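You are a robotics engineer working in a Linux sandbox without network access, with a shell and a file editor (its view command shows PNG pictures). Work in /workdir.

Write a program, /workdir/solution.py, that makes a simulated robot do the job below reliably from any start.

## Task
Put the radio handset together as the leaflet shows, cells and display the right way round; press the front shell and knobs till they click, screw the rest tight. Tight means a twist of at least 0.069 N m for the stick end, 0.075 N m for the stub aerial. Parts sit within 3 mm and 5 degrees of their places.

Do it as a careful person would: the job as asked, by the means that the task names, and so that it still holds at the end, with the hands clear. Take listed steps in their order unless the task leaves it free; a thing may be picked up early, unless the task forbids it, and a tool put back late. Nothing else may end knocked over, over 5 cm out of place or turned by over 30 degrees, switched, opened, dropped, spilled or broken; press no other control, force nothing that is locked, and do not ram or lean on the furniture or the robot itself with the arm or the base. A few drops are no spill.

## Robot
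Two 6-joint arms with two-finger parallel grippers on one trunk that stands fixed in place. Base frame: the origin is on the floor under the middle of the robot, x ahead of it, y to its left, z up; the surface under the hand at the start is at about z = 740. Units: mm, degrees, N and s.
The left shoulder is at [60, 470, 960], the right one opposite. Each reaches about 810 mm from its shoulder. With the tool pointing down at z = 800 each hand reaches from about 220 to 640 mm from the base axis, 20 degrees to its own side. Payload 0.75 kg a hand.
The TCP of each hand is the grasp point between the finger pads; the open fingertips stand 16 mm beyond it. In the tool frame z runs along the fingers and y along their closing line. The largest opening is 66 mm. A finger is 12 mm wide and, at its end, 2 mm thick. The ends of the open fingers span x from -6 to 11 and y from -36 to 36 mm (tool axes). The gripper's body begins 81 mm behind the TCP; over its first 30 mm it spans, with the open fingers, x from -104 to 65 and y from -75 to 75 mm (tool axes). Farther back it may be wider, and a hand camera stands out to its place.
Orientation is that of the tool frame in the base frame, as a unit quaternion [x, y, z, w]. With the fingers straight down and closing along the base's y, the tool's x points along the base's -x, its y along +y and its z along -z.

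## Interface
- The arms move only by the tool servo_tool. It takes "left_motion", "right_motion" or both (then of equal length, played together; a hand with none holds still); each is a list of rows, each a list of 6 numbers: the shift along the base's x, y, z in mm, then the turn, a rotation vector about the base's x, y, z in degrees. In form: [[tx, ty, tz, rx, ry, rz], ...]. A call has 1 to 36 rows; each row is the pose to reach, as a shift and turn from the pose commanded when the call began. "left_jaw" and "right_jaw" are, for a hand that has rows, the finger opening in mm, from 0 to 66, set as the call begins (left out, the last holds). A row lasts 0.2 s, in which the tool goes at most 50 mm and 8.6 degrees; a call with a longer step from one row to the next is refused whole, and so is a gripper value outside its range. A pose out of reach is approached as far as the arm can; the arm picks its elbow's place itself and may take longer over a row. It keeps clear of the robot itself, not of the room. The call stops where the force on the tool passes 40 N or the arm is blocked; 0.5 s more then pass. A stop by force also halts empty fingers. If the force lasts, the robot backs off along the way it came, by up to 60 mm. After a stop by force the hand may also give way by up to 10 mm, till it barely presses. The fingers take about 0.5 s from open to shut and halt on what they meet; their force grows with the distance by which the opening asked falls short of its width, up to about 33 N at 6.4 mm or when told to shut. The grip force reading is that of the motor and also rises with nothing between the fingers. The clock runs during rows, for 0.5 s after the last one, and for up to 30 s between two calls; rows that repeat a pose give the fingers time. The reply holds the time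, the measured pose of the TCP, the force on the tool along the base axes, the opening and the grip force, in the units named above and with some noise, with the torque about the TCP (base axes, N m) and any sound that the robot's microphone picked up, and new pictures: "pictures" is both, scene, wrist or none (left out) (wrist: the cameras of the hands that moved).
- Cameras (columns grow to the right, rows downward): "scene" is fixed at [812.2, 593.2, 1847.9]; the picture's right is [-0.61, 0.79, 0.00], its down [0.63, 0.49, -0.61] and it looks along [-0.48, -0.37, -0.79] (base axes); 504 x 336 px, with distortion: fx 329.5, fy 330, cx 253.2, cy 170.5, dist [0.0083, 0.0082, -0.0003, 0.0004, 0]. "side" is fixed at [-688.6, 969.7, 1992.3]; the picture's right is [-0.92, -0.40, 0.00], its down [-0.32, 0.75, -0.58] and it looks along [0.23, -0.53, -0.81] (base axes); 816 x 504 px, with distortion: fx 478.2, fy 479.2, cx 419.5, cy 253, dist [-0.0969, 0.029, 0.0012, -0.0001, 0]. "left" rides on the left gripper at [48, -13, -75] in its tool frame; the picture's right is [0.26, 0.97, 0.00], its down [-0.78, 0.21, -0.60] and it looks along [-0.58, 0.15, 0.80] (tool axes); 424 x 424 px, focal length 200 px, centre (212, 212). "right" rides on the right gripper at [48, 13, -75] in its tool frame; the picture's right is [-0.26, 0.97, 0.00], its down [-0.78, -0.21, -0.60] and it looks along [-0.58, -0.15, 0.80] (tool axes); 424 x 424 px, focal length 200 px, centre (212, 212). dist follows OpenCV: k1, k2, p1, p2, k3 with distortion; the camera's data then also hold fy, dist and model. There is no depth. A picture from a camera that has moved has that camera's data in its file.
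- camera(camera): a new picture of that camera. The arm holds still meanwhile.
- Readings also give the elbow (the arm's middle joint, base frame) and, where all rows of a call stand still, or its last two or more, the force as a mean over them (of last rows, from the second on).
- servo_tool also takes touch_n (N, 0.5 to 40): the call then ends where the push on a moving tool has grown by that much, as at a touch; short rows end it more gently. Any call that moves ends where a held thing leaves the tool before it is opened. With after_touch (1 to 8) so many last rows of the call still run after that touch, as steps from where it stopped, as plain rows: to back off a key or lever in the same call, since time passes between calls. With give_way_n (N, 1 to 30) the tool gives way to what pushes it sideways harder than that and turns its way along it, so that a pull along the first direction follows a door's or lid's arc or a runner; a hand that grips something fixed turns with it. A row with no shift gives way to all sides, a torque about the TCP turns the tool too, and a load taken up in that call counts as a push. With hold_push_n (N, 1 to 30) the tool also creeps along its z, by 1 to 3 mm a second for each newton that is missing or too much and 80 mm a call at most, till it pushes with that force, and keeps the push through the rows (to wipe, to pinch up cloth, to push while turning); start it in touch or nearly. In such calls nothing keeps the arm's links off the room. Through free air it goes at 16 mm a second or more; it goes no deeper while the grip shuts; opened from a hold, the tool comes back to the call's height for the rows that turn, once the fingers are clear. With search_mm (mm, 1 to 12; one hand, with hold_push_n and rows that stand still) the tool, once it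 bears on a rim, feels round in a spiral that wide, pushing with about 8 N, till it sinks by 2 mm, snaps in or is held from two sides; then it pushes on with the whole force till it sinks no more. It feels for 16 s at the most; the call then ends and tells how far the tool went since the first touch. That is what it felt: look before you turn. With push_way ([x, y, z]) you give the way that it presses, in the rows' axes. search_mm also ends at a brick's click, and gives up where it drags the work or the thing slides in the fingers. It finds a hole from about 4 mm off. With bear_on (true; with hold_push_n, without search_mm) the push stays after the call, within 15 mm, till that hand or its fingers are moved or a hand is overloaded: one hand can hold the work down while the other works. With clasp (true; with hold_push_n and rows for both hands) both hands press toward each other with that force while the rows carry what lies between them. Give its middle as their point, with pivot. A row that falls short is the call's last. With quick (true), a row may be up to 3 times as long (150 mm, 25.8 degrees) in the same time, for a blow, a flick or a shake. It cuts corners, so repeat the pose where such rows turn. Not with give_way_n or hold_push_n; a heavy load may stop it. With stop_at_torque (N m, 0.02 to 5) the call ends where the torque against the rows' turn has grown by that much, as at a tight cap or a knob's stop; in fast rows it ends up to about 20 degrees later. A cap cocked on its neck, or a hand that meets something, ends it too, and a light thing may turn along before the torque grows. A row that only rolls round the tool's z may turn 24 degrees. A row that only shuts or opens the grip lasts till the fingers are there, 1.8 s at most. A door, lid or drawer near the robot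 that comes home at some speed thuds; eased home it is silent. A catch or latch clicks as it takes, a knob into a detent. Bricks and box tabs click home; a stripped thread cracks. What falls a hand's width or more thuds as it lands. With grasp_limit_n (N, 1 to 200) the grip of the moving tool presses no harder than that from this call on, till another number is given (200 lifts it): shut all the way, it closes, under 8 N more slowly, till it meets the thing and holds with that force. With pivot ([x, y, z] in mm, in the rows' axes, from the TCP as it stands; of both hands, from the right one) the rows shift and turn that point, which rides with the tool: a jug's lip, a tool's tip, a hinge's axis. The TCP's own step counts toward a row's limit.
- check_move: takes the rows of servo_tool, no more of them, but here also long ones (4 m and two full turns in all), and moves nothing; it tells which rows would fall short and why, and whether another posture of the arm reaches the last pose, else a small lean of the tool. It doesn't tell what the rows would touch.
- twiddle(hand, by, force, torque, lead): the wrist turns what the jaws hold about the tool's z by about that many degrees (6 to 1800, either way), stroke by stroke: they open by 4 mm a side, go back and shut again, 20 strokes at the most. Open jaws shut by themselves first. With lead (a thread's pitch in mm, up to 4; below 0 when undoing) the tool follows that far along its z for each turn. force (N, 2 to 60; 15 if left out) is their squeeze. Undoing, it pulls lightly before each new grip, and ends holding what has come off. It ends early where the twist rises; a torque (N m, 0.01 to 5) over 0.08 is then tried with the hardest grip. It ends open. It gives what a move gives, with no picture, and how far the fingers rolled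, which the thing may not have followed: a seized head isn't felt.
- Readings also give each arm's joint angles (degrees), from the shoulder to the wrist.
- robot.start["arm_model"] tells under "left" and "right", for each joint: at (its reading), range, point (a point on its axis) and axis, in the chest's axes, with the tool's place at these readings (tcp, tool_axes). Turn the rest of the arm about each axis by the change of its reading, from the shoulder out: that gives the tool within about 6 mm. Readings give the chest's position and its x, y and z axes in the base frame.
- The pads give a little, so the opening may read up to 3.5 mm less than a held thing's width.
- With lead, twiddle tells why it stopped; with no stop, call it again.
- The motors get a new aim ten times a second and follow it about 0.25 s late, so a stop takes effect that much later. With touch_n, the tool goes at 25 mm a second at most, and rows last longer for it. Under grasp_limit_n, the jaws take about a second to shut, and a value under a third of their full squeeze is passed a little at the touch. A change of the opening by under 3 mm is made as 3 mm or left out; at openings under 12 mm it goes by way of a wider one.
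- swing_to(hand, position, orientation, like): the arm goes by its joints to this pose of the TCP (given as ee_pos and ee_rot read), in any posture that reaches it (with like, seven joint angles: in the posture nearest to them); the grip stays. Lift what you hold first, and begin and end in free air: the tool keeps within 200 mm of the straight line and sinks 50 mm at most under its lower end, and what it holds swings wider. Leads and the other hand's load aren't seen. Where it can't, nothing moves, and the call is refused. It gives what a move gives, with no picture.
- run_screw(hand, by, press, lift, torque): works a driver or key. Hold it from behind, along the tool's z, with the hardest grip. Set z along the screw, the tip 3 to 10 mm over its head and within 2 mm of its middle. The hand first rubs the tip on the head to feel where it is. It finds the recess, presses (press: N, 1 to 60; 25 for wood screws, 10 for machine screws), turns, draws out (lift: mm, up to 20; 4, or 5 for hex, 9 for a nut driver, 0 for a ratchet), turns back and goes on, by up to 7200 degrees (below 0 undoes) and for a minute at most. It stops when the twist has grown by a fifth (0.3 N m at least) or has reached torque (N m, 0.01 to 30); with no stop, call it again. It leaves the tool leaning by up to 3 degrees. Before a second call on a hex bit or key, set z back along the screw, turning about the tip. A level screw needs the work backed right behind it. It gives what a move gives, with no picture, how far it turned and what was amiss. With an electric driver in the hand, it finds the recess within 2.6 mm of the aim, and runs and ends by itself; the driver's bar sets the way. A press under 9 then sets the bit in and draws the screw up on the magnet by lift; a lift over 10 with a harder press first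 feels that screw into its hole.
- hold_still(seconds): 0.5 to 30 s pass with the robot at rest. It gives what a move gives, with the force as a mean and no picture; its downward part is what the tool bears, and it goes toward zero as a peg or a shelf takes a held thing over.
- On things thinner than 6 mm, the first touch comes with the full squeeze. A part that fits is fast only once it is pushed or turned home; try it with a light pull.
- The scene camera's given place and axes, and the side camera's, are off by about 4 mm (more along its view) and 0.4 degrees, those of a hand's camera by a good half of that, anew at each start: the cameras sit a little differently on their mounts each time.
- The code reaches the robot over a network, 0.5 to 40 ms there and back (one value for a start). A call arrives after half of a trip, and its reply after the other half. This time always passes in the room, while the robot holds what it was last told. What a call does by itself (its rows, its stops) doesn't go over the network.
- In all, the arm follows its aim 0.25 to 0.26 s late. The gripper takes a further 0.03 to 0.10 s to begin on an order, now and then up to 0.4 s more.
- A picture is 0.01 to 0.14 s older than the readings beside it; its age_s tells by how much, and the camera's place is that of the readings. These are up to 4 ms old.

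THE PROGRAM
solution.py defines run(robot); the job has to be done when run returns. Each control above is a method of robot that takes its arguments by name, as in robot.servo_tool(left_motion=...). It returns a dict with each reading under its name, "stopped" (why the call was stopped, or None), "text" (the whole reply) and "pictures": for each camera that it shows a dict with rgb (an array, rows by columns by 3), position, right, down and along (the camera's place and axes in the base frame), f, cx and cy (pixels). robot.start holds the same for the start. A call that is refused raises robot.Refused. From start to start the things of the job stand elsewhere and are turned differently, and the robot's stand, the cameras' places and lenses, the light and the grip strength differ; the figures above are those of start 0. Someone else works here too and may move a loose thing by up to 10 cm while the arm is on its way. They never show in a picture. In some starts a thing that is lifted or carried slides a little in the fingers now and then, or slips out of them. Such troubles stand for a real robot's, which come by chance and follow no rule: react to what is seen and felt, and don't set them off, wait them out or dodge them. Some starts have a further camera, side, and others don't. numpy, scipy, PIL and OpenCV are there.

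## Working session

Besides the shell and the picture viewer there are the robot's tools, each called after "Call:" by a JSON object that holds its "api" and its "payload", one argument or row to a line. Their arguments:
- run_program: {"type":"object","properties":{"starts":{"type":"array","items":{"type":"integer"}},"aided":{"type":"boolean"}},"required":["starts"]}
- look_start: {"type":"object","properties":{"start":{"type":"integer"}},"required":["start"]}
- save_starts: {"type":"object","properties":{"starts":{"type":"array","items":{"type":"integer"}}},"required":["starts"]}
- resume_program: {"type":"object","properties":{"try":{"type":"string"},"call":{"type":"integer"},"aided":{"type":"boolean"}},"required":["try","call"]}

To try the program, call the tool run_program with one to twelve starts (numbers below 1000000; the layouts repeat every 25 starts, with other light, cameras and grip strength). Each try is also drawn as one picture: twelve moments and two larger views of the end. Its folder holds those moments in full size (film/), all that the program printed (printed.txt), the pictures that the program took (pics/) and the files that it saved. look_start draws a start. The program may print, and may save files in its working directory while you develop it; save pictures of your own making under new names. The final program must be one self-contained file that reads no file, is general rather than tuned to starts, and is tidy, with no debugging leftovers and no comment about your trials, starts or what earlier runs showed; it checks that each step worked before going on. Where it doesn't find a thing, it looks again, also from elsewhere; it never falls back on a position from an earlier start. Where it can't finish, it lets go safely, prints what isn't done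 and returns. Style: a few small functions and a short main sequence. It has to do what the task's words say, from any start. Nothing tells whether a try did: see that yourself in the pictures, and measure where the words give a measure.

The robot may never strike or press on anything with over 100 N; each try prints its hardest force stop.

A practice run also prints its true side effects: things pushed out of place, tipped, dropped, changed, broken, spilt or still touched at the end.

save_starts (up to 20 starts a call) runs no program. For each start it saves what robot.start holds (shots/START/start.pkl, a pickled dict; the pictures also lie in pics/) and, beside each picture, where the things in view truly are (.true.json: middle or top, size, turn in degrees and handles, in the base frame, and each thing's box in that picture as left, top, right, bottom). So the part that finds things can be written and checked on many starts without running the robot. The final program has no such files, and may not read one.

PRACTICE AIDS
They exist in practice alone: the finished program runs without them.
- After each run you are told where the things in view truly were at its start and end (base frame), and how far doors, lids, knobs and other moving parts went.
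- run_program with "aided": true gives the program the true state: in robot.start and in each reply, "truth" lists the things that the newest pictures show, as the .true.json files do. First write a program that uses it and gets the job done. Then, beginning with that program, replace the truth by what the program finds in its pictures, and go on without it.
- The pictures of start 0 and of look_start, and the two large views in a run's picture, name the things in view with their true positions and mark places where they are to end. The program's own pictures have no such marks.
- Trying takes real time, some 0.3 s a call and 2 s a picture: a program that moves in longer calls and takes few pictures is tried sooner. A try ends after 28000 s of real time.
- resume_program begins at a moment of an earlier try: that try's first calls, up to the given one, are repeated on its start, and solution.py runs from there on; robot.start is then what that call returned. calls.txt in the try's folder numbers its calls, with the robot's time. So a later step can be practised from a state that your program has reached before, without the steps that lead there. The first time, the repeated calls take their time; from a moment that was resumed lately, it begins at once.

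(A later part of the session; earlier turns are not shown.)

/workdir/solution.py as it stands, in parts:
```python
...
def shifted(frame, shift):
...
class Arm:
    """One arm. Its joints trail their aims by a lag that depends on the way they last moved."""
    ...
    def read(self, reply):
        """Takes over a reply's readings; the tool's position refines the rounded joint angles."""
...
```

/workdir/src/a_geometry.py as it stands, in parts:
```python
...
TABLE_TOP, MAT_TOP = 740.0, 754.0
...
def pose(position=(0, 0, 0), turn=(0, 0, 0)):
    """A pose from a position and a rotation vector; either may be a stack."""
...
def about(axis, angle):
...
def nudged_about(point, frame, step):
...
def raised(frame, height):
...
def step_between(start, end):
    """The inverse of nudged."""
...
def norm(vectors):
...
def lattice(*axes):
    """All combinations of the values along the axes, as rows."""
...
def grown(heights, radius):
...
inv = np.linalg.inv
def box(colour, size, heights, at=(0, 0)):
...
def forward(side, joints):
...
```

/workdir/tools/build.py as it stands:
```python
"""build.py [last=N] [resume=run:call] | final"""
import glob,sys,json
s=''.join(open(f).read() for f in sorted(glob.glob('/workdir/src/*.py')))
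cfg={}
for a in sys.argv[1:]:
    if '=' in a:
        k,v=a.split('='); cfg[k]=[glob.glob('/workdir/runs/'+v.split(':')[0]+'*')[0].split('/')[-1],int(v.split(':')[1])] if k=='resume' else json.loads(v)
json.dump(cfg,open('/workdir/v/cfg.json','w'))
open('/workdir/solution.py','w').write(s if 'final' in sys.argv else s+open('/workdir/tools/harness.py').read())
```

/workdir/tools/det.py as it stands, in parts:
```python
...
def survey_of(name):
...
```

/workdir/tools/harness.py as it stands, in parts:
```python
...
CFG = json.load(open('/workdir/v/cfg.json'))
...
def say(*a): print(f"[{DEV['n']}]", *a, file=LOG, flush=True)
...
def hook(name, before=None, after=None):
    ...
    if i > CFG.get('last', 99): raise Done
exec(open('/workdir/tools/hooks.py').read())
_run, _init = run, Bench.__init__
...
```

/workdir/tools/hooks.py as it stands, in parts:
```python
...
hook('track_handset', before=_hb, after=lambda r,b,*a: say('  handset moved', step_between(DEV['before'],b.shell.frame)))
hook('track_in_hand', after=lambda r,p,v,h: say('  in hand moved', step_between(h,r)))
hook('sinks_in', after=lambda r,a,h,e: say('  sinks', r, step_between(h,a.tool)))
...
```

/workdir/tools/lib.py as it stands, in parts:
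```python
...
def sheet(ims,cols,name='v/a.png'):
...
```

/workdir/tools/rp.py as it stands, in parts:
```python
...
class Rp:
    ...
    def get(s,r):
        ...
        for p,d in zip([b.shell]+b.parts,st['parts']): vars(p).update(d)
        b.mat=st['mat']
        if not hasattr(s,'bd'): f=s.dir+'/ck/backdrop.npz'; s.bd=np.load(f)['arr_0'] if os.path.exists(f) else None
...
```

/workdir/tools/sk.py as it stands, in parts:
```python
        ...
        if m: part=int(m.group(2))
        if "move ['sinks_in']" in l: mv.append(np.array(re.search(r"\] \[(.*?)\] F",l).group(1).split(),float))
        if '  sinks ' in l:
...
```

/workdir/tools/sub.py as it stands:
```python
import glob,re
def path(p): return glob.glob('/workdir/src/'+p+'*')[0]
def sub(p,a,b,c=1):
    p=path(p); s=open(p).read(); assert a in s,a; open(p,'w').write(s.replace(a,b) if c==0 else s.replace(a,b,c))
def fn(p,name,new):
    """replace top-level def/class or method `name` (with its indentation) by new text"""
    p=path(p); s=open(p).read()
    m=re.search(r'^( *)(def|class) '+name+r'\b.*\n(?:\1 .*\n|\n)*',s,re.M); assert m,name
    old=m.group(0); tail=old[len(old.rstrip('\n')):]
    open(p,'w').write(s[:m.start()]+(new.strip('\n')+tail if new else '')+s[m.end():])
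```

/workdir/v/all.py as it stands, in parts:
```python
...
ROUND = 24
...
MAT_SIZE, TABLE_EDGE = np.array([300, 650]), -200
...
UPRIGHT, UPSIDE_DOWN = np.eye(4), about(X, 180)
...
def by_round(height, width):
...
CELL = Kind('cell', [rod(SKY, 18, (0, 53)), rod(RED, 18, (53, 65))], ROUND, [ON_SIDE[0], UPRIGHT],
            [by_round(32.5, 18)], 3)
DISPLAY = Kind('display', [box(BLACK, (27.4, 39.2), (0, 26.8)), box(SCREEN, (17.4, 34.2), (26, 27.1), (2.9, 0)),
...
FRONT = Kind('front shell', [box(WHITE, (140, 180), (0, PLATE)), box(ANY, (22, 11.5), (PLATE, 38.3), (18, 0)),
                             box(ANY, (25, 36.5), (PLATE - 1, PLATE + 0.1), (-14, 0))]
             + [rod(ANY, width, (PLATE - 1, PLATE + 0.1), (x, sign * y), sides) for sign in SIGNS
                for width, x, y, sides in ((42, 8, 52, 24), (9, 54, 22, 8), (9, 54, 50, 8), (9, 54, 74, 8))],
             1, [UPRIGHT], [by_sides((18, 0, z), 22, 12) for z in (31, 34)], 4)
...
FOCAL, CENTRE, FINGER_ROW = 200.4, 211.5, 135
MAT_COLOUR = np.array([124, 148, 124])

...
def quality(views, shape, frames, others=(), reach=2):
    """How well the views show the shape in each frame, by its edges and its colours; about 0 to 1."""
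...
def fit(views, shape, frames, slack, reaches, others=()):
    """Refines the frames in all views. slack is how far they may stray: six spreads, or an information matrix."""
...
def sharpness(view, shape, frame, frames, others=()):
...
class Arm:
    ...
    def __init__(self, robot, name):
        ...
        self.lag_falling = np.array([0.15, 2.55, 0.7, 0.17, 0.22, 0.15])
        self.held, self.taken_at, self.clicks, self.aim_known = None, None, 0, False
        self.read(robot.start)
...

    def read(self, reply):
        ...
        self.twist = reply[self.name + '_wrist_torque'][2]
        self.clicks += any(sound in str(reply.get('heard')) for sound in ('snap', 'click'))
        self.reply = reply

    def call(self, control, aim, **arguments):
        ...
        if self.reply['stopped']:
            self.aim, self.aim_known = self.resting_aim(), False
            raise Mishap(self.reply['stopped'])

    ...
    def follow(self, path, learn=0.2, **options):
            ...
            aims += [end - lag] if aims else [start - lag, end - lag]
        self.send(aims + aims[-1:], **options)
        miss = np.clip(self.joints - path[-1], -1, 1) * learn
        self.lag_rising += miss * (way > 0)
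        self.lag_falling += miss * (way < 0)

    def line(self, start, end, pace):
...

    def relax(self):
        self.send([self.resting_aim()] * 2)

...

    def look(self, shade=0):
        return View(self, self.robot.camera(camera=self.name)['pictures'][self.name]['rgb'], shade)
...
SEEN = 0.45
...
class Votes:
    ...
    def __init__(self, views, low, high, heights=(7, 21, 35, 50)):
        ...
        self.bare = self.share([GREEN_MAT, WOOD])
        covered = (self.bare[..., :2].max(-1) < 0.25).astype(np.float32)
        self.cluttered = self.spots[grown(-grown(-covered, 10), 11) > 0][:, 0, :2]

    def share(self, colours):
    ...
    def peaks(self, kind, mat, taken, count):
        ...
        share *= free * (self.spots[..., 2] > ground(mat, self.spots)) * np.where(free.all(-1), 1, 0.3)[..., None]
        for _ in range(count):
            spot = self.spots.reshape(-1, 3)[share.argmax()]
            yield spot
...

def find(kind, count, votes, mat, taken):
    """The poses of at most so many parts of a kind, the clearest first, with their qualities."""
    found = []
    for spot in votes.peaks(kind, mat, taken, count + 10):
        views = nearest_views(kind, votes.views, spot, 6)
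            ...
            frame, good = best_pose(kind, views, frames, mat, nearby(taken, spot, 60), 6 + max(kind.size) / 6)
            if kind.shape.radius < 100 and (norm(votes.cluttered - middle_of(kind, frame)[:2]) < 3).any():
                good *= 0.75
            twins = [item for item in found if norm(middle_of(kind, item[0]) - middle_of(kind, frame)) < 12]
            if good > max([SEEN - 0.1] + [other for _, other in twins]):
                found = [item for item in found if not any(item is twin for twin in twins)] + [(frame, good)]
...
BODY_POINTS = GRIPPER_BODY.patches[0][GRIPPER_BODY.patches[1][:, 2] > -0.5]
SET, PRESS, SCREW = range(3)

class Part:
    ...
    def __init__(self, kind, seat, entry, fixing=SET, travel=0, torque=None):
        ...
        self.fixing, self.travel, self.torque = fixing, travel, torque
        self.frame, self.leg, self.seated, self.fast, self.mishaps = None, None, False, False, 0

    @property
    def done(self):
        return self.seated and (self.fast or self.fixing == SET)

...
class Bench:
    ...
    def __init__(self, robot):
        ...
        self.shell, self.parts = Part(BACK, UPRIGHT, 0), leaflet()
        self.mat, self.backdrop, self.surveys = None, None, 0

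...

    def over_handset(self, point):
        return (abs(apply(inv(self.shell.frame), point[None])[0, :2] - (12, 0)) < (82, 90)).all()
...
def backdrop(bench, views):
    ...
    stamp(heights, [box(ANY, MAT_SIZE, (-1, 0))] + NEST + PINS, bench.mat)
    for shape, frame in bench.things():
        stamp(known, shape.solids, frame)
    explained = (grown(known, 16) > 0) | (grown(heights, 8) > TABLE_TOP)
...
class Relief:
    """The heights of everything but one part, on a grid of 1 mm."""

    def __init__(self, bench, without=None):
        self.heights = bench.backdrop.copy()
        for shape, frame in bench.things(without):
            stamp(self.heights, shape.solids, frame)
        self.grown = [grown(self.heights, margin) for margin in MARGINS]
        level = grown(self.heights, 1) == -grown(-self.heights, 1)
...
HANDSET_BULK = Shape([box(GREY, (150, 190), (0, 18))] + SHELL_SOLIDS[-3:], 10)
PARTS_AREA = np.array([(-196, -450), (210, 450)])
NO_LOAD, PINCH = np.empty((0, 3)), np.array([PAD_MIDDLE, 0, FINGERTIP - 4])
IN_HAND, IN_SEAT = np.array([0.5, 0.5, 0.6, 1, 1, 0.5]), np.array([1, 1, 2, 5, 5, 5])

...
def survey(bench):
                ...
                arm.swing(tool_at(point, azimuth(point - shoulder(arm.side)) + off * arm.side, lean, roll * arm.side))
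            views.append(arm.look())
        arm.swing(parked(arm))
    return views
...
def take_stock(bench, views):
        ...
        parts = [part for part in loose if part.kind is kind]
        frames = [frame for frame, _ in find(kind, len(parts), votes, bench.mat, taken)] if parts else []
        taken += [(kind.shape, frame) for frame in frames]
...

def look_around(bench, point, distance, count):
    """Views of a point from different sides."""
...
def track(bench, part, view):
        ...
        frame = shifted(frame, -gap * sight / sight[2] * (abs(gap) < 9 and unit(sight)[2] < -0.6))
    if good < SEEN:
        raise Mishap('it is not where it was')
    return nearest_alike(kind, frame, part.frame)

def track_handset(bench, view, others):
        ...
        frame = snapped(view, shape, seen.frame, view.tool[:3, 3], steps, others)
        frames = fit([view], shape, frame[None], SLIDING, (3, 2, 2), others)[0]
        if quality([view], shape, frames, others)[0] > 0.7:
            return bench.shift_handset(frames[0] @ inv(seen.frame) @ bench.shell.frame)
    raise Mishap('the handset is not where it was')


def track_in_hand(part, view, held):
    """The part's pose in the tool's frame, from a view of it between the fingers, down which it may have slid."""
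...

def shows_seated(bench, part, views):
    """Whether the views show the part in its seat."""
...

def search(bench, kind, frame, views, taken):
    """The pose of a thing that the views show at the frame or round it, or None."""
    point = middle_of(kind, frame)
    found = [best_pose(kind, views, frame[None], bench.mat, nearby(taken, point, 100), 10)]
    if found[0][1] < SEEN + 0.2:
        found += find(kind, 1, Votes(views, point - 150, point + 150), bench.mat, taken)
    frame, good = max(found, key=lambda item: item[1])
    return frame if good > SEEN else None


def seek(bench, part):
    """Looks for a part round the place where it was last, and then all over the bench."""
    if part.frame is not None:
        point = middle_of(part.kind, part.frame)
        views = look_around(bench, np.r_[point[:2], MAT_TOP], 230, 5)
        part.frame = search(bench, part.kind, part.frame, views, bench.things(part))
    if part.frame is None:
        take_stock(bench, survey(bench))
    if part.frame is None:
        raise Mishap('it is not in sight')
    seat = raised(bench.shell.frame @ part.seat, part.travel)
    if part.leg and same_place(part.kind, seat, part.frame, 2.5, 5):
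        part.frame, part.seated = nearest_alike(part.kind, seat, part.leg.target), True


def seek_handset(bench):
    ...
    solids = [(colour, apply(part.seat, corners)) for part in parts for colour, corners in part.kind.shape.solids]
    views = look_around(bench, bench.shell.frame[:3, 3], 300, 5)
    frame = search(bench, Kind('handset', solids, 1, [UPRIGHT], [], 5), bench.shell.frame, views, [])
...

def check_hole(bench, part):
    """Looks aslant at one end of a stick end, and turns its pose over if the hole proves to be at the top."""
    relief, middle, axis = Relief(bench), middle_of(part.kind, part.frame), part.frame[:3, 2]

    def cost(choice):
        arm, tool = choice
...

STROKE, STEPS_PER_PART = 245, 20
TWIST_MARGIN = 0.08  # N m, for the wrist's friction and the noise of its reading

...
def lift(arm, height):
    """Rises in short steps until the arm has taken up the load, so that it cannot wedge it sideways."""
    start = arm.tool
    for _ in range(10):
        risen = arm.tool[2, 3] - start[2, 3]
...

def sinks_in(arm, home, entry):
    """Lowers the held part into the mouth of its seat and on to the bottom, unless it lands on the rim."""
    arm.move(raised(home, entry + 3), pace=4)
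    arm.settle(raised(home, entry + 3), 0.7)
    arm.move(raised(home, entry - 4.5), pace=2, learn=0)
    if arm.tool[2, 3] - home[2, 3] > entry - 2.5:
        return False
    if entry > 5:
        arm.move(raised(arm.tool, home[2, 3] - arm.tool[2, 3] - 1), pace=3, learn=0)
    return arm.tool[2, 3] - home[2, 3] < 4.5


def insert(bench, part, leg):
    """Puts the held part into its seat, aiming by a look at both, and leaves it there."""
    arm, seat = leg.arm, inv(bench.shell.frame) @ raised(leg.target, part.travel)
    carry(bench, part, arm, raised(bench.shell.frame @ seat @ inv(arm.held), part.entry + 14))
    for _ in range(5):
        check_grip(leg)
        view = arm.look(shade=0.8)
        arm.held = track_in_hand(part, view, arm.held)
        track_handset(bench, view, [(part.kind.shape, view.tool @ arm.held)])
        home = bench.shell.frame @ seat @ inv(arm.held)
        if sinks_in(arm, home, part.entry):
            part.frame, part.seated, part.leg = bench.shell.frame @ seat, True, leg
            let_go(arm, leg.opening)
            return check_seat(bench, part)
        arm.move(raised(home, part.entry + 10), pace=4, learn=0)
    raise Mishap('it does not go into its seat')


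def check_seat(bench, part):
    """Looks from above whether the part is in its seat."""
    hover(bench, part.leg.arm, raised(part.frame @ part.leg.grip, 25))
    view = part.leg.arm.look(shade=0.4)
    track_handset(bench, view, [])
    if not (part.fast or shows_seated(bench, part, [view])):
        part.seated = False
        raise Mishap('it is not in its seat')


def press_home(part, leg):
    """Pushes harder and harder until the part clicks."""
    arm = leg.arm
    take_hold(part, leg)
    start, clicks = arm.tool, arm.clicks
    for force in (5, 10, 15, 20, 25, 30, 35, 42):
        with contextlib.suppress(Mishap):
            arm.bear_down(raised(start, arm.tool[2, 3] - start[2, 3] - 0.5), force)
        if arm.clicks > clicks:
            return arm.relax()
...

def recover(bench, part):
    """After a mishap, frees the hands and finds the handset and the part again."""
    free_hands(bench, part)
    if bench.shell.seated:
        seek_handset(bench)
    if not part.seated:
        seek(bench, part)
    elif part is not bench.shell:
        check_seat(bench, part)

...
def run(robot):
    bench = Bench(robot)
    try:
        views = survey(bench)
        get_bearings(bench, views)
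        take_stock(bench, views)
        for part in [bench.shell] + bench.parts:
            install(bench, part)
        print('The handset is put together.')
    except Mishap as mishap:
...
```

```bash
cd /workdir; cp -r src v/src031; cat > /tmp/e1.py <<'E'
import sys; sys.path.insert(0,'/workdir/tools')
from sub import *
# ---- arm
fn('e','send','''
    def in_steps(self, aims):
        """The joint aims, with more of them between those that lie too far apart for one row."""
        poses = forward(self.side, aims)
        steps, widest = step_between(poses[:-1], poses[1:]), 7 if np.ptp(aims[:, :5], axis=0).any() else 20
        counts = np.maximum(norm(steps[:, :3]) / 40, norm(steps[:, 3:]) / widest).astype(int) + 1
        finer = np.vstack([aims[0]] + [np.linspace(a, b, n + 1)[1:] for a, b, n in zip(aims, aims[1:], counts)])
        return finer if counts.max() == 1 else self.in_steps(finer)

    def send(self, aims, opening=None, **options):
        """Plays joint aims as rows."""
        aims = self.in_steps(np.vstack([self.aim, aims]))[1:]
        if opening is not None:
            options[self.name + '_jaw'] = float(opening)
        for chunk in np.array_split(aims, (len(aims) - 1) // ROWS_PER_CALL + 1):
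            rows = step_between(forward(self.side, self.aim), forward(self.side, chunk))
            self.call('servo_tool', chunk[-1], **{self.name + '_motion': rows.tolist()}, **options)
''')
sub('e','''            self.aim, self.aim_known = self.resting_aim(), False
            raise''','''            self.lose_aim()
            raise''')
sub('e','''        self.send(aims + aims[-1:], **options)
''','''        self.send(aims + aims[-1:], **options)
        if self.miss(self.true_pose(path[-1])) > 25:
            self.lose_aim()
            raise Mishap('the arm does not follow')
''')
sub('e','''    def relax(self):''','''    def lose_aim(self):
        self.aim, self.aim_known = self.resting_aim(), False

    def relax(self):''')
fn('e','settle','''
    def settle(self, target, tolerance):
        lags = self.lag_rising.copy(), self.lag_falling.copy()
        for _ in range(6):
            if self.miss(target) < tolerance:
                return
            self.move(target)
        if self.miss(target) > tolerance + 3:
            self.lag_rising, self.lag_falling = lags
            raise Mishap('something is in the way')

    def feel_round(self, width):
        """Feels for an opening in a spiral, pushing down."""
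        self.send([self.aim] * 2, hold_push_n=5, search_mm=width, push_way=[0, 0, -1])
        self.lose_aim()
''')
sub('e','def look(self, shade=0):','def look(self, shade=HAND_SHADE):')
sub('c','MAT_COLOUR = ','HAND_SHADE = 0.8\nMAT_COLOUR = ')
# ---- finding
sub('f','''def find(kind, count, votes, mat, taken):
    """The poses of at most so many parts of a kind, the clearest first, with their qualities."""
    found = []
''','''def credibility(bench, votes, kind, frame):
    """Less than 1 where a part is unlikely to be: off the table, in clutter, or where a close look has failed."""
    point = middle_of(kind, frame)
    doubts = sum(norm(point - other) < 15 for other in bench.doubted) + 3 * (point[0] < bench.mat[0, 3] + TABLE_EDGE)
    if kind.shape.radius < 100 and not bench.over_handset(point):
        doubts += (norm(votes.cluttered - point[:2]) < 3).any()
    return 0.75 ** doubts


def find(bench, kind, count, votes, taken):
    """The poses of at most so many parts of a kind, the clearest first, with their qualities."""
    found, mat = [], bench.mat
''')
sub('f','''            if kind.shape.radius < 100 and (norm(votes.cluttered - middle_of(kind, frame)[:2]) < 3).any():
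                good *= 0.75
''','''            good *= credibility(bench, votes, kind, frame) * (good > SEEN - 0.1)
''')
sub('f','if good > max([SEEN - 0.1] + [other','if good > max([0] + [other')
sub('f','''        for _ in range(count):
            spot =''','''        share[self.spots[..., 0] > mat[0, 3] + farthest] = -1
        for _ in range(count):
            spot =''')
sub('f','''        share[self.spots[..., 0] > mat[0, 3] + farthest] = -1
''','')
sub('i','PARTS_AREA = np.array([(-196, -450), (210, 450)])','PARTS_AREA = np.array([(-196, -450), (290, 450)])')
# ---- bench
sub('g','''        self.frame, self.leg, self.seated, self.fast, self.mishaps = None, None, False, False, 0
''','''        self.frame, self.leg, self.steps, self.mishaps = None, None, 0, 0
        self.seated, self.fast, self.in_doubt = False, False, False
''')
sub('g','return self.seated and (self.fast or self.fixing == SET)','return self.seated and (self.fast or self.fixing == SET) and not self.in_doubt')
sub('g','self.mat, self.backdrop, self.surveys = None, None, 0','self.mat, self.backdrop, self.surveys, self.doubted = None, None, 0, []')
sub('g','''    def over_handset(''','''    def seat_of(self, part):
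        """Where the part sits once it is put in, turned the way that its last leg brings it."""
        seat = raised(self.shell.frame @ part.seat, part.travel * (not part.fast))
        return nearest_alike(part.kind, seat, part.leg.target)

    def over_handset(''')
sub('g','''    for shape, frame in bench.things():
        stamp(known''','''    stamp(heights, [TRUNK], UPRIGHT)
    for shape, frame in bench.things():
        stamp(known''')
sub('g','SET, PRESS, SCREW = range(3)','TRUNK = box(ANY, (372, 2000), (0, 838))\nSET, PRESS, SCREW = range(3)')
sub('g','''    """The heights of everything but one part, on a grid of 1 mm."""

    def __init__(self, bench, without=None):
        self.heights = bench.backdrop.copy()
        for shape, frame in bench.things(without):
            stamp(self.heights, shape.solids, frame)
''','''    """The heights of everything but one part, on a grid of 1 mm; shrink lets the fingers brush past things."""

    def __init__(self, bench, without=None, shrink=0):
        heights = bench.backdrop.copy()
        for shape, frame in bench.things(without):
            stamp(heights, shape.solids, frame)
        self.heights = -grown(-heights, shrink)
''')
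sub('b','''            [by_round(32.5, 18)], 3)''','''            [by_round(z, 18) for z in (32.5, 15, 50)], 3)''')
# ---- planning
fn('h','plan','''
def possible_legs(bench, part, relief, tight):
    """The cheapest legs of several kinds; tight is the relief among which the part is taken."""
    grips = usable_grips(bench.left, part, tight)
    if part is bench.shell:
        return [work_site(bench, bench.left, grips, relief)]
    legs = [seating(bench, part, bench.left, grips, relief)]
    if legs[0].cost > STOPOVER_COST:
        for arm, grips in ((bench.left, grips), (bench.right, usable_grips(bench.right, part, tight))):
            for turn, short, least in ((90, 1, TURN_COST), (-90, -1, TURN_COST), (0, 0, STOPOVER_COST),
                                       (0, 1, STOPOVER_COST + 8), (0, -1, STOPOVER_COST + 8)):
                if len(grips.poses) and min(leg.cost for leg in legs) > least:
                    legs.append(stopover(bench, part, arm, grips, relief, turn, short))
    return legs


def plan(bench, part):
    """The cheapest next leg of the part's way to its seat."""
    if part.kind.repeats == ROUND and abs(part.frame[2, 2]) < 0.9:
        part.frame = part.frame @ about(Z, azimuth(part.frame[2]))
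    relief = Relief(bench, part)
    for shrink in (0, 3, 6):
        leg = min(possible_legs(bench, part, relief, Relief(bench, part, shrink)), key=lambda leg: leg.cost)
        if leg.cost < np.inf:
            return leg
    bench.doubted.append(middle_of(part.kind, part.frame))
    raise Mishap('no way to take it')
''')
# ---- watching
sub('i','views.append(arm.look())\n        arm.swing','views.append(arm.look(shade=0))\n        arm.swing')
sub('i','find(kind, len(parts), votes, bench.mat, taken)','find(bench, kind, len(parts), votes, taken)')
sub('i','def look_around(bench, point, distance, count):','def look_around(bench, point, distance, count, shade=HAND_SHADE):')
sub('i','        views.append(arm.look())\n    return views','        views.append(arm.look(shade))\n    return views')
sub('i','''    if good < SEEN:
        raise''','''    if good < SEEN:
        bench.doubted.append(middle)
        raise''')
sub('i','''        frames = fit([view], shape, frame[None], SLIDING, (3, 2, 2), others)[0]
        if quality([view], shape, frames, others)[0] > 0.7:
            return bench.shift_handset(frames[0] @ inv(seen.frame) @ bench.shell.frame)
''','''        (frame,), ((shown, edges),), _ = fit([view], shape, frame[None], SLIDING, (3, 2, 2), others)
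        if shown > 0.53 * (edges + 20):
            return bench.shift_handset(frame @ inv(seen.frame) @ bench.shell.frame)
''')
fn('i','track_in_hand','''
def track_in_hand(part, view, held, height_known):
    """The part's pose in the tool's frame, from a view of it between the fingers, down which it may have slid."""
    slides = 0 if height_known else np.arange(-3, 10.1, 0.5)
    moves = lattice(np.arange(-5, 5.1, 0.5), (-0.6, 0, 0.6), slides, 0, range(-4, 5, 2), 0)
    x, y, z, _, turn, _ = moves.T
    surprise = (x / 2) ** 2 + (y / 0.6) ** 2 + (turn / 2) ** 2 + np.minimum((z / 1.2) ** 2, 4 + ((z - 4) / 3) ** 2)
    frames = view.tool @ nudged_about(PINCH, held, moves)
    frame = frames[np.argmax(sharpness(view, part.kind.shape, view.tool @ held, frames) - 0.007 * surprise)]
    return inv(view.tool) @ fit([view], part.kind.shape, frame[None], IN_HAND, (3, 2, 2))[0][0]
''')
fn('i','shows_seated','''
def shows_seated(bench, part, view):
    """1 if the view shows the part in its seat, -1 if it shows it beside or above it, and else 0."""
    kind, seat, others = part.kind, bench.seat_of(part), bench.things(part)
    frame = snapped(view, kind.shape, seat, middle_of(kind, seat), (1, 0.35), others)
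    if quality([view], kind.shape, frame[None], others)[0] < 0.35:
        return 0
    return 1 if same_place(kind, seat, frame, 2.2, 5) else -1


def seat_votes(bench, parts, views):
    """For each part, how many more of the views show it in its seat than out of it."""
    votes = np.zeros(len(parts))
    for view in views:
        with contextlib.suppress(Mishap):
            track_handset(bench, view, [])
            votes += [shows_seated(bench, part, view) for part in parts]
    return votes


def inspect(bench, parts):
    """Looks whether the parts are all still in their seats."""
    for part, votes in zip(parts, seat_votes(bench, parts, look_around(bench, bench.shell.frame[:3, 3], 200, 3))):
        part.in_doubt = votes < 1
''')
fn('i','search','''
def search(bench, kind, frame, views, taken):
    """The pose of a thing that the views show at the frame or round it, or None."""
    point = middle_of(kind, frame)
    votes = Votes(views, point - 150, point + 150)
    frame, good = best_pose(kind, views, frame[None], bench.mat, nearby(taken, point, 100), 10)
    found = [(frame, good * credibility(bench, votes, kind, frame))]
    if found[0][1] < SEEN + 0.2:
        found += find(bench, kind, 1, votes, taken)
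    frame, good = max(found, key=lambda item: item[1])
    return frame if good > SEEN else None
''')
fn('i','seek','''
def seek(bench, part):
    """Looks for a part round the place where it was last, and then all over the bench."""
    if part.frame is not None:
        point = middle_of(part.kind, part.frame)
        views = look_around(bench, np.r_[point[:2], MAT_TOP], 230, 5, shade=0.3)
        if part.leg and bench.over_handset(point) and seat_votes(bench, [part], views)[0] >= 2:
            part.frame, part.seated = bench.seat_of(part), True
            return
        part.frame = search(bench, part.kind, part.frame, views, bench.things(part))
    if part.frame is None:
        take_stock(bench, survey(bench))
    if part.frame is None:
        raise Mishap('it is not in sight')
''')
sub('i',"bench.shell.frame[:3, 3], 300, 5)","bench.shell.frame[:3, 3], 300, 5, shade=0.3)")
sub('i',"IN_HAND, IN_SEAT = np.array([0.5, 0.5, 0.6, 1, 1, 0.5]), np.array([1, 1, 2, 5, 5, 5])","IN_HAND = np.array([0.5, 0.5, 0.6, 1, 1, 0.5])")
# ---- handling
fn('j','sinks_in','''
def sinks_in(arm, home, entry):
    """Lowers the held part into the mouth of its seat and on to the bottom, unless it stays on the rim."""
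    arm.move(raised(home, entry + 3), pace=4)
    arm.settle(raised(home, entry + 3), 0.7)
    arm.move(raised(home, entry - 4.5), pace=2, learn=0)
    if arm.tool[2, 3] - home[2, 3] > entry - 2.5:
        return False
    if entry > 5:
        arm.move(raised(arm.tool, home[2, 3] - arm.tool[2, 3] - 1), pace=3, learn=0)
    return arm.tool[2, 3] - home[2, 3] < 4.5
''')
fn('j','insert','''
def insert(bench, part, leg):
    """Puts the held part into its seat, aiming by a look at both, and leaves it there.

    Where the part lands on the rim, that tells how far it stands out of the fingers.
    """
    arm, gripped, touched, part.leg = leg.arm, leg.arm.held, False, leg
    carry(bench, part, arm, raised(bench.seat_of(part) @ inv(arm.held), part.entry + 14))
    for aside in ASIDE:
        check_grip(leg)
        view = arm.look()
        arm.held = track_in_hand(part, view, gripped, touched)
        if part.kind is not FRONT:
            track_handset(bench, view, [(part.kind.shape, view.tool @ arm.held)])
        home = bench.seat_of(part) @ inv(arm.held) @ pose((*aside, 0))
        if sinks_in(arm, home, part.entry):
            part.frame, part.seated = bench.seat_of(part), True
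            let_go(arm, leg.opening)
            return check_seat(bench, part)
        slide = (arm.held - gripped)[2, 3] + arm.tool[2, 3] - home[2, 3] - part.entry
        if part.fixing == SET and -3 < slide < 10:
            gripped, touched = raised(gripped, slide), True
        arm.move(raised(home, part.entry + 10), pace=4, learn=0)
    raise Mishap('it does not go into its seat')


def look_at_seat(bench, part):
    """A view of the handset from over the part's seat."""
    hover(bench, part.leg.arm, raised(bench.seat_of(part) @ part.leg.grip, 25))
    view = part.leg.arm.look()
    track_handset(bench, view, [])
    return view
''')
fn('j','check_seat','''
def check_seat(bench, part):
    view = look_at_seat(bench, part)
    if not part.fast and shows_seated(bench, part, view) < 1:
        part.seated = False
        raise Mishap('it is not in its seat')
''')
sub('j',"STROKE, STEPS_PER_PART = 245, 20","STROKE, STEPS_PER_PART = 245, 20\nASIDE = [(0, 0), (0, 0), (1, 0), (-1, 0), (0, 1), (0, -1), (2, 0), (-2, 0)]")
sub('j','''        check_hole(bench, part)
    leg =''','''        check_hole(bench, part)
    if part.kind is FRONT and (leg := plan(bench, part)).final:
        part.leg = leg
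        look_at_seat(bench, part)
    leg =''')
sub('j','''        check_seat(bench, part)


def install''','''        check_seat(bench, part)
    part.in_doubt = False


def install''')
fn('j','install','''
def install(bench, parts):
    """Works on the first of the parts that is not done until all are, starting afresh after each mishap."""
    while part := next((part for part in parts if not part.done), None):
        part.steps += 1
        if part.steps > STEPS_PER_PART:
            with contextlib.suppress(Mishap):
                free_hands(bench, part)
            raise Mishap(f'gave up on the {part.kind.name}')
        try:
            (recover if part.in_doubt else fasten if part.seated else move_on)(bench, part)
        except Mishap as mishap:
            print(f'{part.kind.name}: {mishap}')
            part.in_doubt, part.mishaps = True, part.mishaps + 1
''')
sub('j','''        for part in [bench.shell] + bench.parts:
            install(bench, part)
''','''        install(bench, [bench.shell] + inner)
        inspect(bench, inner)
        install(bench, bench.parts)
''')
sub('j','''    bench = Bench(robot)
''','''    bench = Bench(robot)
    inner = [part for part in bench.parts if part.fixing == SET]
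''')
E
python /tmp/e1.py; cat tools/det.py; cat tools/ds.py; cat tools/lib.py
```

```text
from ds import *
import lib
def survey_of(name):
    if name[:3] in('011','012'):
        arms,V,T,mat=calibrated(name); V=[v for v in V if v.tag=='survey']
        b=Bench.__new__(Bench); b.arms=b.right,b.left=arms; b.mat=mat
    else:
        R=Rp(name); b,_,_=R.get([r for r in R.V if r['part']>=0][0]); V=[]; T=[]
        for r in R.V:
            if r['part']>=0: break
            if not r['tag'].endswith('survey'): continue
            w=View.__new__(View); w.arm=b.arms[r['arm']=='left']; w.joints=r['joints']; w.opening=r['opening']; w.rgb=cv2.imdecode(r['png'],1); w.shade=0; w.n=r['n']; w.develop(); V.append(w)
            for t in r['truth'] or []:
                if 'centre' in t and not any(u['name']==t['name'] and norm(np.subtract(u['centre'],t['centre']))<5 for u in T): T.append(t)
    for a in b.arms: balance_white(a,V)
    for v in V: v.develop()
    b.shell,b.parts=Part(BACK,UPRIGHT,0),leaflet(); b.shell.frame=b.mat
    return b,V,T
def detect(name):
    b,V,T=survey_of(name); t0=time.time(); Q={}; F=take_stock.__globals__; old=F['find']
    def spy(kind,count,*a):
        r=old(kind,count,*a); Q.update({id(f):q for f,q in r}); return r
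    F['find']=spy; take_stock(b,V); F['find']=old; s=''
    for p in b.parts:
        if p.frame is None: s+=f' | MISS {p.kind.name}'; continue
        t=truth_of(p.kind,p.frame,T); q=Q.get(id(p.frame),9); e=norm(cen(p.kind,p.frame)-gauge(b)-t['centre']) if t else -1; tl=tiltof(p.frame)
        if t and (e>4 or abs(tl-t['tilt'])>10 and p.kind is not CELL) or q<.5: s+=f" | {p.kind.name} q{q:.2f} e{e:.1f} tilt {tl:.0f}/{t and t['tilt']}"
    return f'{name[-3:]} w{Q.get(id(b.parts[7].frame),0):.2f} g{b.left.white_balance[1]:.2f}{s}'
def names(pat):
    N=ALL+['012_start23']+[d.split('/')[-2] for d in sorted(glob.glob('/workdir/runs/*/rec.pkl')) if d.split('/')[-2][:3]>='030' and 'stock' in open(d[:-7]+'log.txt').read()[:3000]]
    return [n for n in N if not pat or any(p in n for p in pat)]
if __name__=='__main__':
    import multiprocessing as mp
    with mp.Pool(2) as P:
        for s in P.imap(detect,names(sys.argv[1:])): print(s,flush=True)
from rp import *
KEY={'front shell':'front','potentiometer':'potent','stick end':'stick end','back shell':'back','radio module':'radio'}
def cen(kind,f):
    c=kind.shape.corners; return apply(f,((c.max(0)+c.min(0))/2)[None])[...,0,:]
def truth_of(kind,f,T):
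    ts=[t for t in T or [] if KEY.get(kind.name,kind.name.split()[-1]) in t['name'] and 'centre' in t]
    return min(ts,key=lambda t:norm(cen(kind,f)-t['centre'])) if ts else None
def tiltof(f): return np.degrees(np.arccos(np.clip(f[2,2],-1,1)))
def runs(pat=('021','023','024','026','028','029','03','04','05')):
    return [d.split('/')[-2] for d in sorted(glob.glob('/workdir/runs/*/rec.pkl')) if d.split('/')[-2].startswith(tuple(pat))]
def cases(tag,pat=None):
    for run in (runs(pat) if pat else runs()):
        R=Rp(run)
        for r in R.V:
            if r['tag'].split('/')[-1]==tag and r['part']>=0 and r['truth']:
                b,p,v=R.get(r); v.run=run[:3]+'_'+run[9:]; v.id=f'{v.run}:{v.n}'; yield b,p,v
def case(i):
    run,n=i.split(':'); b,p,v=Rp(run.replace('_','_start')).at(int(n)); v.id=i; return b,p,v
def pmap(f,items):
    import multiprocessing as mp
    global _F,_I; _F,_I=f,items
    with mp.Pool(2) as P: return P.map(_call,range(len(items)),4)
def _call(i): return _F(_I[i])
def ids(tag,pat=None): return [(run,k) for run in (runs(pat) if pat else runs()) for k,r in enumerate(RP(run).V) if r['tag'].split('/')[-1]==tag and r['part']>=0 and r['truth']]
_R={}
def RP(run):
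    if run not in _R:
        _R[run]=Rp(run); _R[run].calls=None
        for r in _R[run].V: r['png']=r['png'] if r['tag'].split('/')[-1]!='survey' or r['part']<0 else None
    return _R[run]
def get(i):
    run,k=i; b,p,v=RP(run).get(RP(run).V[k]); v.run=run[:3]+'_'+run[9:]; v.id=f'{v.run}:{v.n}'; return b,p,v
def gauge(b):
    m=b.mat[:3,3]; return np.array([m[0]-(np.round((m[0]-10)/50)*50+10),m[1]-(np.round((m[1]-30)/50)*50+30),0])
import os; os.environ['OPENBLAS_NUM_THREADS']='1'
import glob,pickle,sys,time
exec(compile(''.join(open(f).read() for f in sorted(glob.glob('/workdir/src/*.py'))),'/workdir/v/all.py','exec'))
open('/workdir/v/all.py','w').write(''.join(open(f).read() for f in sorted(glob.glob('/workdir/src/*.py'))))
np.set_printoptions(linewidth=220,suppress=True,precision=2)
def draw(view,items,scale=3,roi=None,others=()):
    """items: (shape,frame[,colour])"""
    im=view.rgb[...,::-1]; x0,y0,x1,y1=roi if roi is not None else (0,0,424,424)
    M=np.array([[scale,0,(-x0+.5)*scale-.5],[0,scale,(-y0+.5)*scale-.5]])
    im=cv2.warpAffine(np.ascontiguousarray(im),M,(int((x1-x0)*scale),int((y1-y0)*scale)),flags=cv2.INTER_CUBIC)
    for it in items:
        which,index,border,origin,lever,tangent,middle=outline(view,it[0],it[1][None],others) if it[0] is not FINGER else fo(view,it[1])
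        for u in view.pixels(origin+lever)[0]@M[:,:2].T+M[:,2]:
            if abs(u).max()<1e4: cv2.circle(im,tuple((u*16).astype(int)),10,it[2] if len(it)>2 else (255,255,0),-1,cv2.LINE_AA,4)
    return im
def fo(view,f):
    p=apply(f,FINGER.points); return 0,0,0,p,p*0,0,0
def roi_of(view,p,r):
    u,d=view.pixels(np.array(p,float)); return (u[0]-r,u[1]-r,u[0]+r,u[1]+r)
def sheet(ims,cols,name='v/a.png'):
    H=max(i.shape[0] for i in ims);W=max(i.shape[1] for i in ims)
    ims=[cv2.copyMakeBorder(i,0,H-i.shape[0],0,W-i.shape[1],0) for i in ims]
    while len(ims)%cols: ims.append(ims[0]*0)
    cv2.imwrite('/workdir/'+name,np.vstack([np.hstack(ims[i:i+cols]) for i in range(0,len(ims),cols)]))
def label(im,t): cv2.putText(im,str(t),(2,12),0,.45,(0,255,255),1); return im
class Stub:
    def __init__(s,start): s.start=start
def load(path,tags=None):
    L=pickle.load(open('/workdir/runs/'+path+'/log.pkl','rb')); T=None
    if isinstance(L,tuple): L,T=L
    first=[r for r in L if 'left_ee_pos' in r][0]
    arms=[Arm(Stub(first),h) for h in('right','left')]; V=[]
    for i,r in enumerate(L):
        if r.get('pictures') and 'hand' in r and 'left_ee_pos' in r and r['hand'] in r['pictures']:
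            a=arms[r['hand']=='left']; a.read(r); v=View(a,r['pictures'][r['hand']]['rgb']); v.tag=r.get('tag',''); v.i=i; v.truth=r.get('truth'); V.append(v)
    if T is None:
        T=[]
        for r in L:
            for t in r.get('truth') or []:
                if 'centre' in t and not any(u['name']==t['name'] and norm(np.subtract(u['centre'],t['centre']))<5 for u in T): T.append(t)
    return arms,V,T
def setup(arms,V):
    S=[v for v in V if v.tag=='survey']
    for a in arms: balance_white(a,S)
    for v in S: v.develop()
    mat=find_mat(S); mat=pose((np.round((mat[0,3]-10)/50)*50+10,np.round((mat[1,3]-30)/50)*50+30,754))
    for a in arms:
        calibrate(a,[v for v in S if v.arm is a],mat,(70,50,35,24,16,10,6,4,3,2,2,2))
        if len(V)>len(S): calibrate(a,[v for v in V if v.arm is a and v.tag in('survey','back') and not v.develop()],mat,(3,2,2,2))
    for v in V: v.develop()
    return mat
def section(B,frame,axis,span,us,zs,s=12,shape=None,gain=1,gamma=.8):
    """edges running along axis (0:x,1:y) over span; picture of (other axis, z)"""
    U=np.arange(*us,2/s); Zs=np.arange(zs[1],zs[0],-2/s); acc=0;ws=0
    G=np.dstack(np.meshgrid(U,Zs))
    for v in B:
        t=cv2.GaussianBlur(tones(v.rgb),(0,0),.4); gx=cv2.Sobel(t,-1,1,0)/8; gy=cv2.Sobel(t,-1,0,1)/8; a=0;m=0;ls=np.linspace(*span,7)
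        for l in ls:
            P=np.zeros(G.shape[:2]+(3,)); P[...,axis]=l; P[...,1-axis]=G[...,0]; P[...,2]=G[...,1]
            Pw=apply(frame,P.reshape(-1,3)).reshape(P.shape); u,d=v.pixels(Pw); n=unit(v.pixels(Pw+frame[:3,axis])[0]-u)[...,::-1]*(1,-1); u=u.astype(np.float32)
            a=a+(cv2.remap(gx,u,None,1)*n[...,:1]+cv2.remap(gy,u,None,1)*n[...,1:])/7
            m=m+cv2.resize(v.shows(Pw[::10,::10],margin=2).astype(np.float32),P.shape[1::-1])/7
        w=(m>.99)*np.minimum(1,100/d)**3; acc=acc+np.tanh(norm(a)*6)*w; ws=ws+w
    e=acc/(ws+.3); im=(np.clip(e/np.percentile(e,99.8)*gain,0,1)**1.6*255).astype(np.uint8); im=cv2.applyColorMap(cv2.resize(im,None,fx=2,fy=2),cv2.COLORMAP_INFERNO)
    for u in range(int(np.ceil(us[0]/5)*5),int(us[1]),5): x=int((u-us[0])*s); cv2.line(im,(x,0),(x,6),(255,255,0)); cv2.putText(im,str(u),(x-8,18),0,.38,(255,255,0),1)
    for z in range(int(np.ceil(zs[0]/5)*5),int(zs[1]),5): y=int((zs[1]-z)*s); cv2.putText(im,str(z),(0,y+4),0,.38,(255,255,0),1); im[y,::6]=(255,255,0)
    return im
def cal23():
    arms,V,T=load('012_start23'); mat,E=pickle.load(open('/workdir/v/cal23.pkl','rb'))
    for a,e in zip(arms,E): a.errors=e; balance_white(a,[v for v in V if v.tag=='survey'])
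    for v in V: v.develop()
    return arms,V,T,mat

def calibrated(name):
    arms,V,T=load(name); f='/workdir/runs/'+name+'/cal.pkl'
    if os.path.exists(f):
        mat,E=pickle.load(open(f,'rb'))
        for a,(e,w) in zip(arms,E): a.errors,a.white_balance=e,w
        for v in V: v.develop()
    else: mat=setup(arms,V); pickle.dump((mat,[(a.errors,a.white_balance) for a in arms]),open(f,'wb'))
    return arms,V,T,mat
ALL=[f'011_start{s}' for s in range(100,112)]
def more23(arms):
    L=pickle.load(open('/workdir/runs/008_start23/log.pkl','rb')); L=L[0] if isinstance(L,tuple) else L; V=[]
    for r in L:
        for h,p in (r.get('pictures') or {}).items():
            if h in('left','right') and 'left_ee_pos' in r:
                a=arms[h=='left']; a.read(r); v=View(a,p['rgb']); v.tag=r.get('tag',''); V.append(v)
    return V
def ortho(v,frame,xs,ys,z,s=5):
    G=np.dstack(np.meshgrid(np.arange(xs[0],xs[1],1/s),np.arange(ys[1],ys[0],-1/s))); P=apply(frame,np.dstack([G,G[...,:1]*0+z]).reshape(-1,3)).reshape(G.shape[:2]+(3,))
    im=cv2.remap(np.ascontiguousarray(v.rgb[...,::-1]),v.pixels(P)[0].astype(np.float32),None,cv2.INTER_CUBIC)
    for x in range(int(np.ceil(xs[0]/10)*10),int(xs[1]),10): u=int((x-xs[0])*s); im[::10,u]=(255,0,255); cv2.putText(im,str(x),(u-8,10),0,.35,(255,0,255))
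    for y in range(int(np.ceil(ys[0]/10)*10),int(ys[1]),10): u=int((ys[1]-y)*s); im[u,::10]=(255,0,255); cv2.putText(im,str(y),(0,u+4),0,.35,(255,0,255))
    return im
```

```bash
cd /workdir; cat > /tmp/e2.py <<'E'
import sys; sys.path.insert(0,'/workdir/tools')
from sub import *
fn('j','recover','''
def recover(bench, part):
    """After a mishap, frees the hands and finds the handset and the part again."""
    free_hands(bench, part)
    seek_handset(bench)
    if part is not bench.shell:
        (check_seat if part.seated else seek)(bench, part)
    part.in_doubt = False
''')
sub('j','''    start, clicks = arm.tool, arm.clicks
''','''    start = arm.tool
''')
sub('j','if arm.clicks > clicks:','if arm.clicked:')
sub('j','''    arm, gripped, touched, part.leg = leg.arm, leg.arm.held, False, leg
''','''    arm, gripped, touched = leg.arm, leg.arm.held, False
    part.leg, arm.clicked = leg, False
''')
sub('e',"self.held, self.taken_at, self.clicks, self.aim_known = None, None, 0, False","self.held, self.taken_at, self.clicked, self.aim_known = None, None, False, False")
sub('e',"self.clicks += any(","self.clicked |= any(")
E
python /tmp/e2.py; cd tools; sed -i "s/def spy(kind,count,\*a):/def spy(*a):/; s/r=old(kind,count,\*a)/r=old(*a)/; s/b.shell.frame=b.mat$/b.shell.frame=b.mat; b.doubted=[]/" det.py; sed -i "s/        b.mat=st\['mat'\]/        b.mat=st['mat']; b.doubted=[]\n        for p in b.parts: p.leg=p.leg and Leg(*p.leg)._replace(arm=b.left)/" rp.py; time python det.py
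```

```text
100 w0.86 g0.97
101 w0.64 g1.01
102 w0.86 g1.02 | display q0.69 e0.5 tilt 180/90
103 w0.64 g0.99
104 w0.86 g1.03
105 w0.87 g0.91
106 w0.78 g1.25 | stick end q0.82 e1.4 tilt 74/90
107 w0.77 g1.10
108 w0.85 g1.10
109 w0.77 g0.94
110 w0.58 g0.93
111 w0.88 g1.00
t23 w0.63 g1.01 | MISS display
201 w0.73 g1.16 | stick end q0.48 e0.4 tilt 90/90
202 w0.84 g1.06 | display q0.70 e0.5 tilt 180/90
203 w0.62 g0.93
204 w0.81 g1.10
207 w0.75 g1.06
210 w0.61 g1.00
213 w0.59 g1.13
219 w0.58 g1.80 | white toggle q0.58 e209.4 tilt 90/0
real	4m7.564s
user	7m39.484s
sys	0m2.898s
```

```bash
cd /workdir/tools; cat > t1.py <<'E'
from det import *
ims=[]
for name in ('030_start219','012_start23'):
    b,V,T=survey_of(name)
    votes=Votes(V,*b.mat[:2,3]+PARTS_AREA)
    im=cv2.cvtColor((votes.bare[...,:2].max(-1)*255).astype(np.uint8),cv2.COLOR_GRAY2BGR)
    for c in votes.cluttered: i,j=((c-votes.spots[0,0,0,:2])/4).round().astype(int); im[i,j,2]=200
    ims.append(cv2.resize(im,None,fx=4,fy=4,interpolation=0))
    take_stock(b,V); print(b.mat[:3,3],[(p.kind.name,None if p.frame is None else p.frame[:3,3]) for p in (b.parts[3],b.parts[7])],[t['centre'] for t in T if 'display' in t['name']])
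sheet(ims,1)
E
python t1.py
```

```text
[ 563.3  -120.17  754.  ] [('display', array([ 598.11, -275.26,  754.42])), ('white toggle', array([ 826.13, -332.45,  750.55]))] [[595.0, -275.0, 767.0]]
[460. -20. 754.] [('display', None), ('white toggle', array([ 525.04, -399.52,  740.01]))] [[495.0, -175.0, 767.0]]
```

View /workdir/v/a.png

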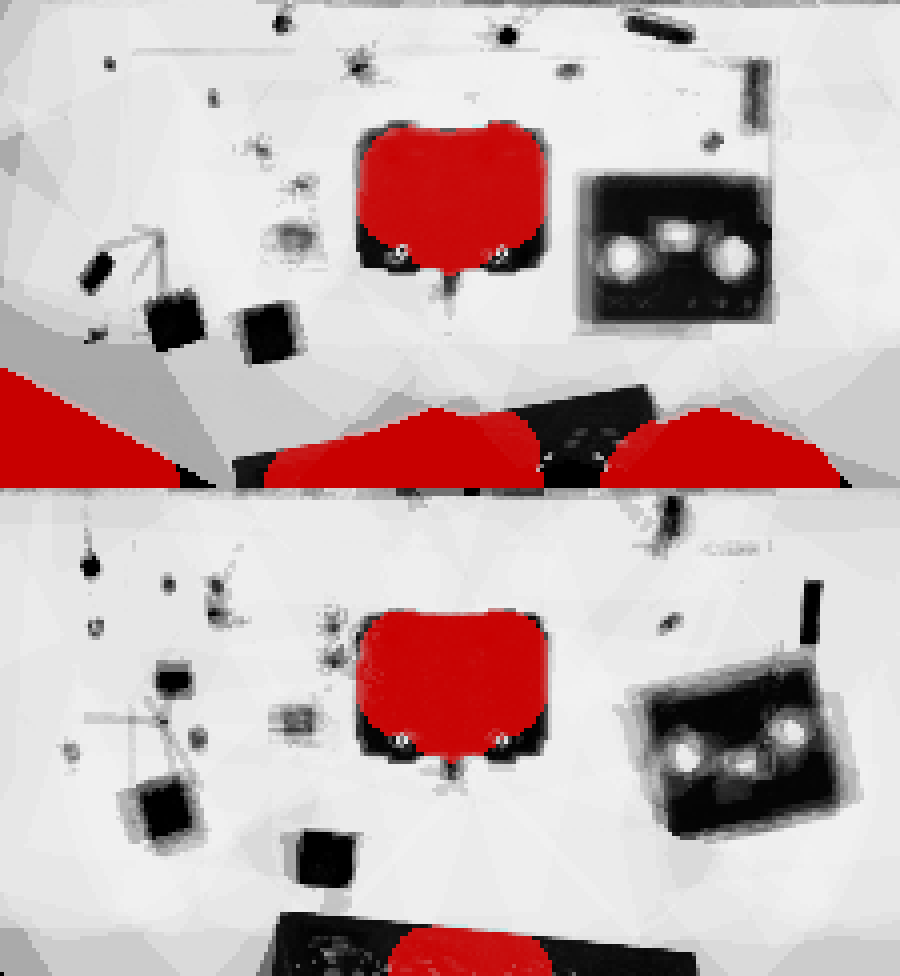

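```bash
cd /workdir; cat > /tmp/e3.py <<'E'
import sys; sys.path.insert(0,'/workdir/tools')
from sub import *
sub('i','(290, 450)','(210, 450)')
sub('f','''        covered = (self.bare[..., :2].max(-1) < 0.25).astype(np.float32)
        self.cluttered = self.spots[grown(-grown(-covered, 10), 11) > 0][:, 0, :2]
''','''        covered = np.uint8(self.bare[..., :2].max(-1) < 0.25)
        _, regions, boxes, _ = cv2.connectedComponentsWithStats(covered)
        large = covered * (boxes[regions, 2:4].max(-1) > 28)
        self.cluttered = self.spots[grown(large, 2) > 0][:, 0, :2]
''')
sub('f','''    doubts = sum(norm(point - other) < 15 for other in bench.doubted) + 3 * (point[0] < bench.mat[0, 3] + TABLE_EDGE)
''','''    ahead = point[0] - bench.mat[0, 3]
    doubts = sum(norm(point - other) < 15 for other in bench.doubted) + 3 * (ahead < TABLE_EDGE)
''')
sub('f',"doubts += (norm(votes.cluttered - point[:2]) < 3).any()","doubts += ahead > -TABLE_EDGE or (norm(votes.cluttered - point[:2]) < 3).any()")
E
python /tmp/e3.py; cd tools; time python det.py | grep '|'
```

```text
102 w0.86 g1.02 | display q0.69 e0.5 tilt 180/90
106 w0.78 g1.25 | stick end q0.82 e1.4 tilt 74/90
201 w0.73 g1.16 | stick end q0.48 e0.4 tilt 90/90
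202 w0.84 g1.06 | display q0.70 e0.5 tilt 180/90
real	4m26.745s
user	7m37.094s
sys	0m2.705s
```

```bash
cd /workdir; cat >> tools/hooks.py <<'E'
hook('inspect', after=lambda r,b,ps: say('INSPECT doubts', [p.kind.name for p in ps if p.in_doubt]))
hook('seat_votes', after=lambda r,b,ps,v: say('  votes', r))
hook('look_at_seat')
_fr=Arm.feel_round
def feel_round(a,w):
    t=a.tool
    try: _fr(a,w)
    finally: say('    FEEL', step_between(t,a.tool), a.reply[a.name+'_contact_force'], a.reply['text'][:400].replace('\n',' | '))
Arm.feel_round=feel_round
if CFG.get('force_miss'):
    _si=sinks_in; _rng=np.random.default_rng(1)
    def sinks_in(a,h,e):
        if DEV.get('missed') is not DEV['part']:
            DEV['missed']=DEV['part']; t=_rng.random()*6.28; o=2*np.array([np.cos(t),np.sin(t),0]); say('  forced', o); h=shifted(h,o)
        return _si(a,h,e)
E
sed -i "s/hook('track_in_hand', after=lambda r,p,v,h:/hook('track_in_hand', after=lambda r,p,v,h,k:/" tools/hooks.py
cat > /tmp/e4.py <<'E'
import sys; sys.path.insert(0,'/workdir/tools')
from sub import *
sub('j','''    if arm.tool[2, 3] - home[2, 3] > entry - 2.5:
        return False
''','''    if arm.tool[2, 3] - home[2, 3] > entry - 2.5:
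        arm.feel_round(3)
    if arm.tool[2, 3] - home[2, 3] > entry - 2.5:
        return False
''')
E
python /tmp/e4.py; python tools/build.py force_miss=1 last=12; python -c "import ast;ast.parse(open('/workdir/solution.py').read())"
```

```text
(no output)
```

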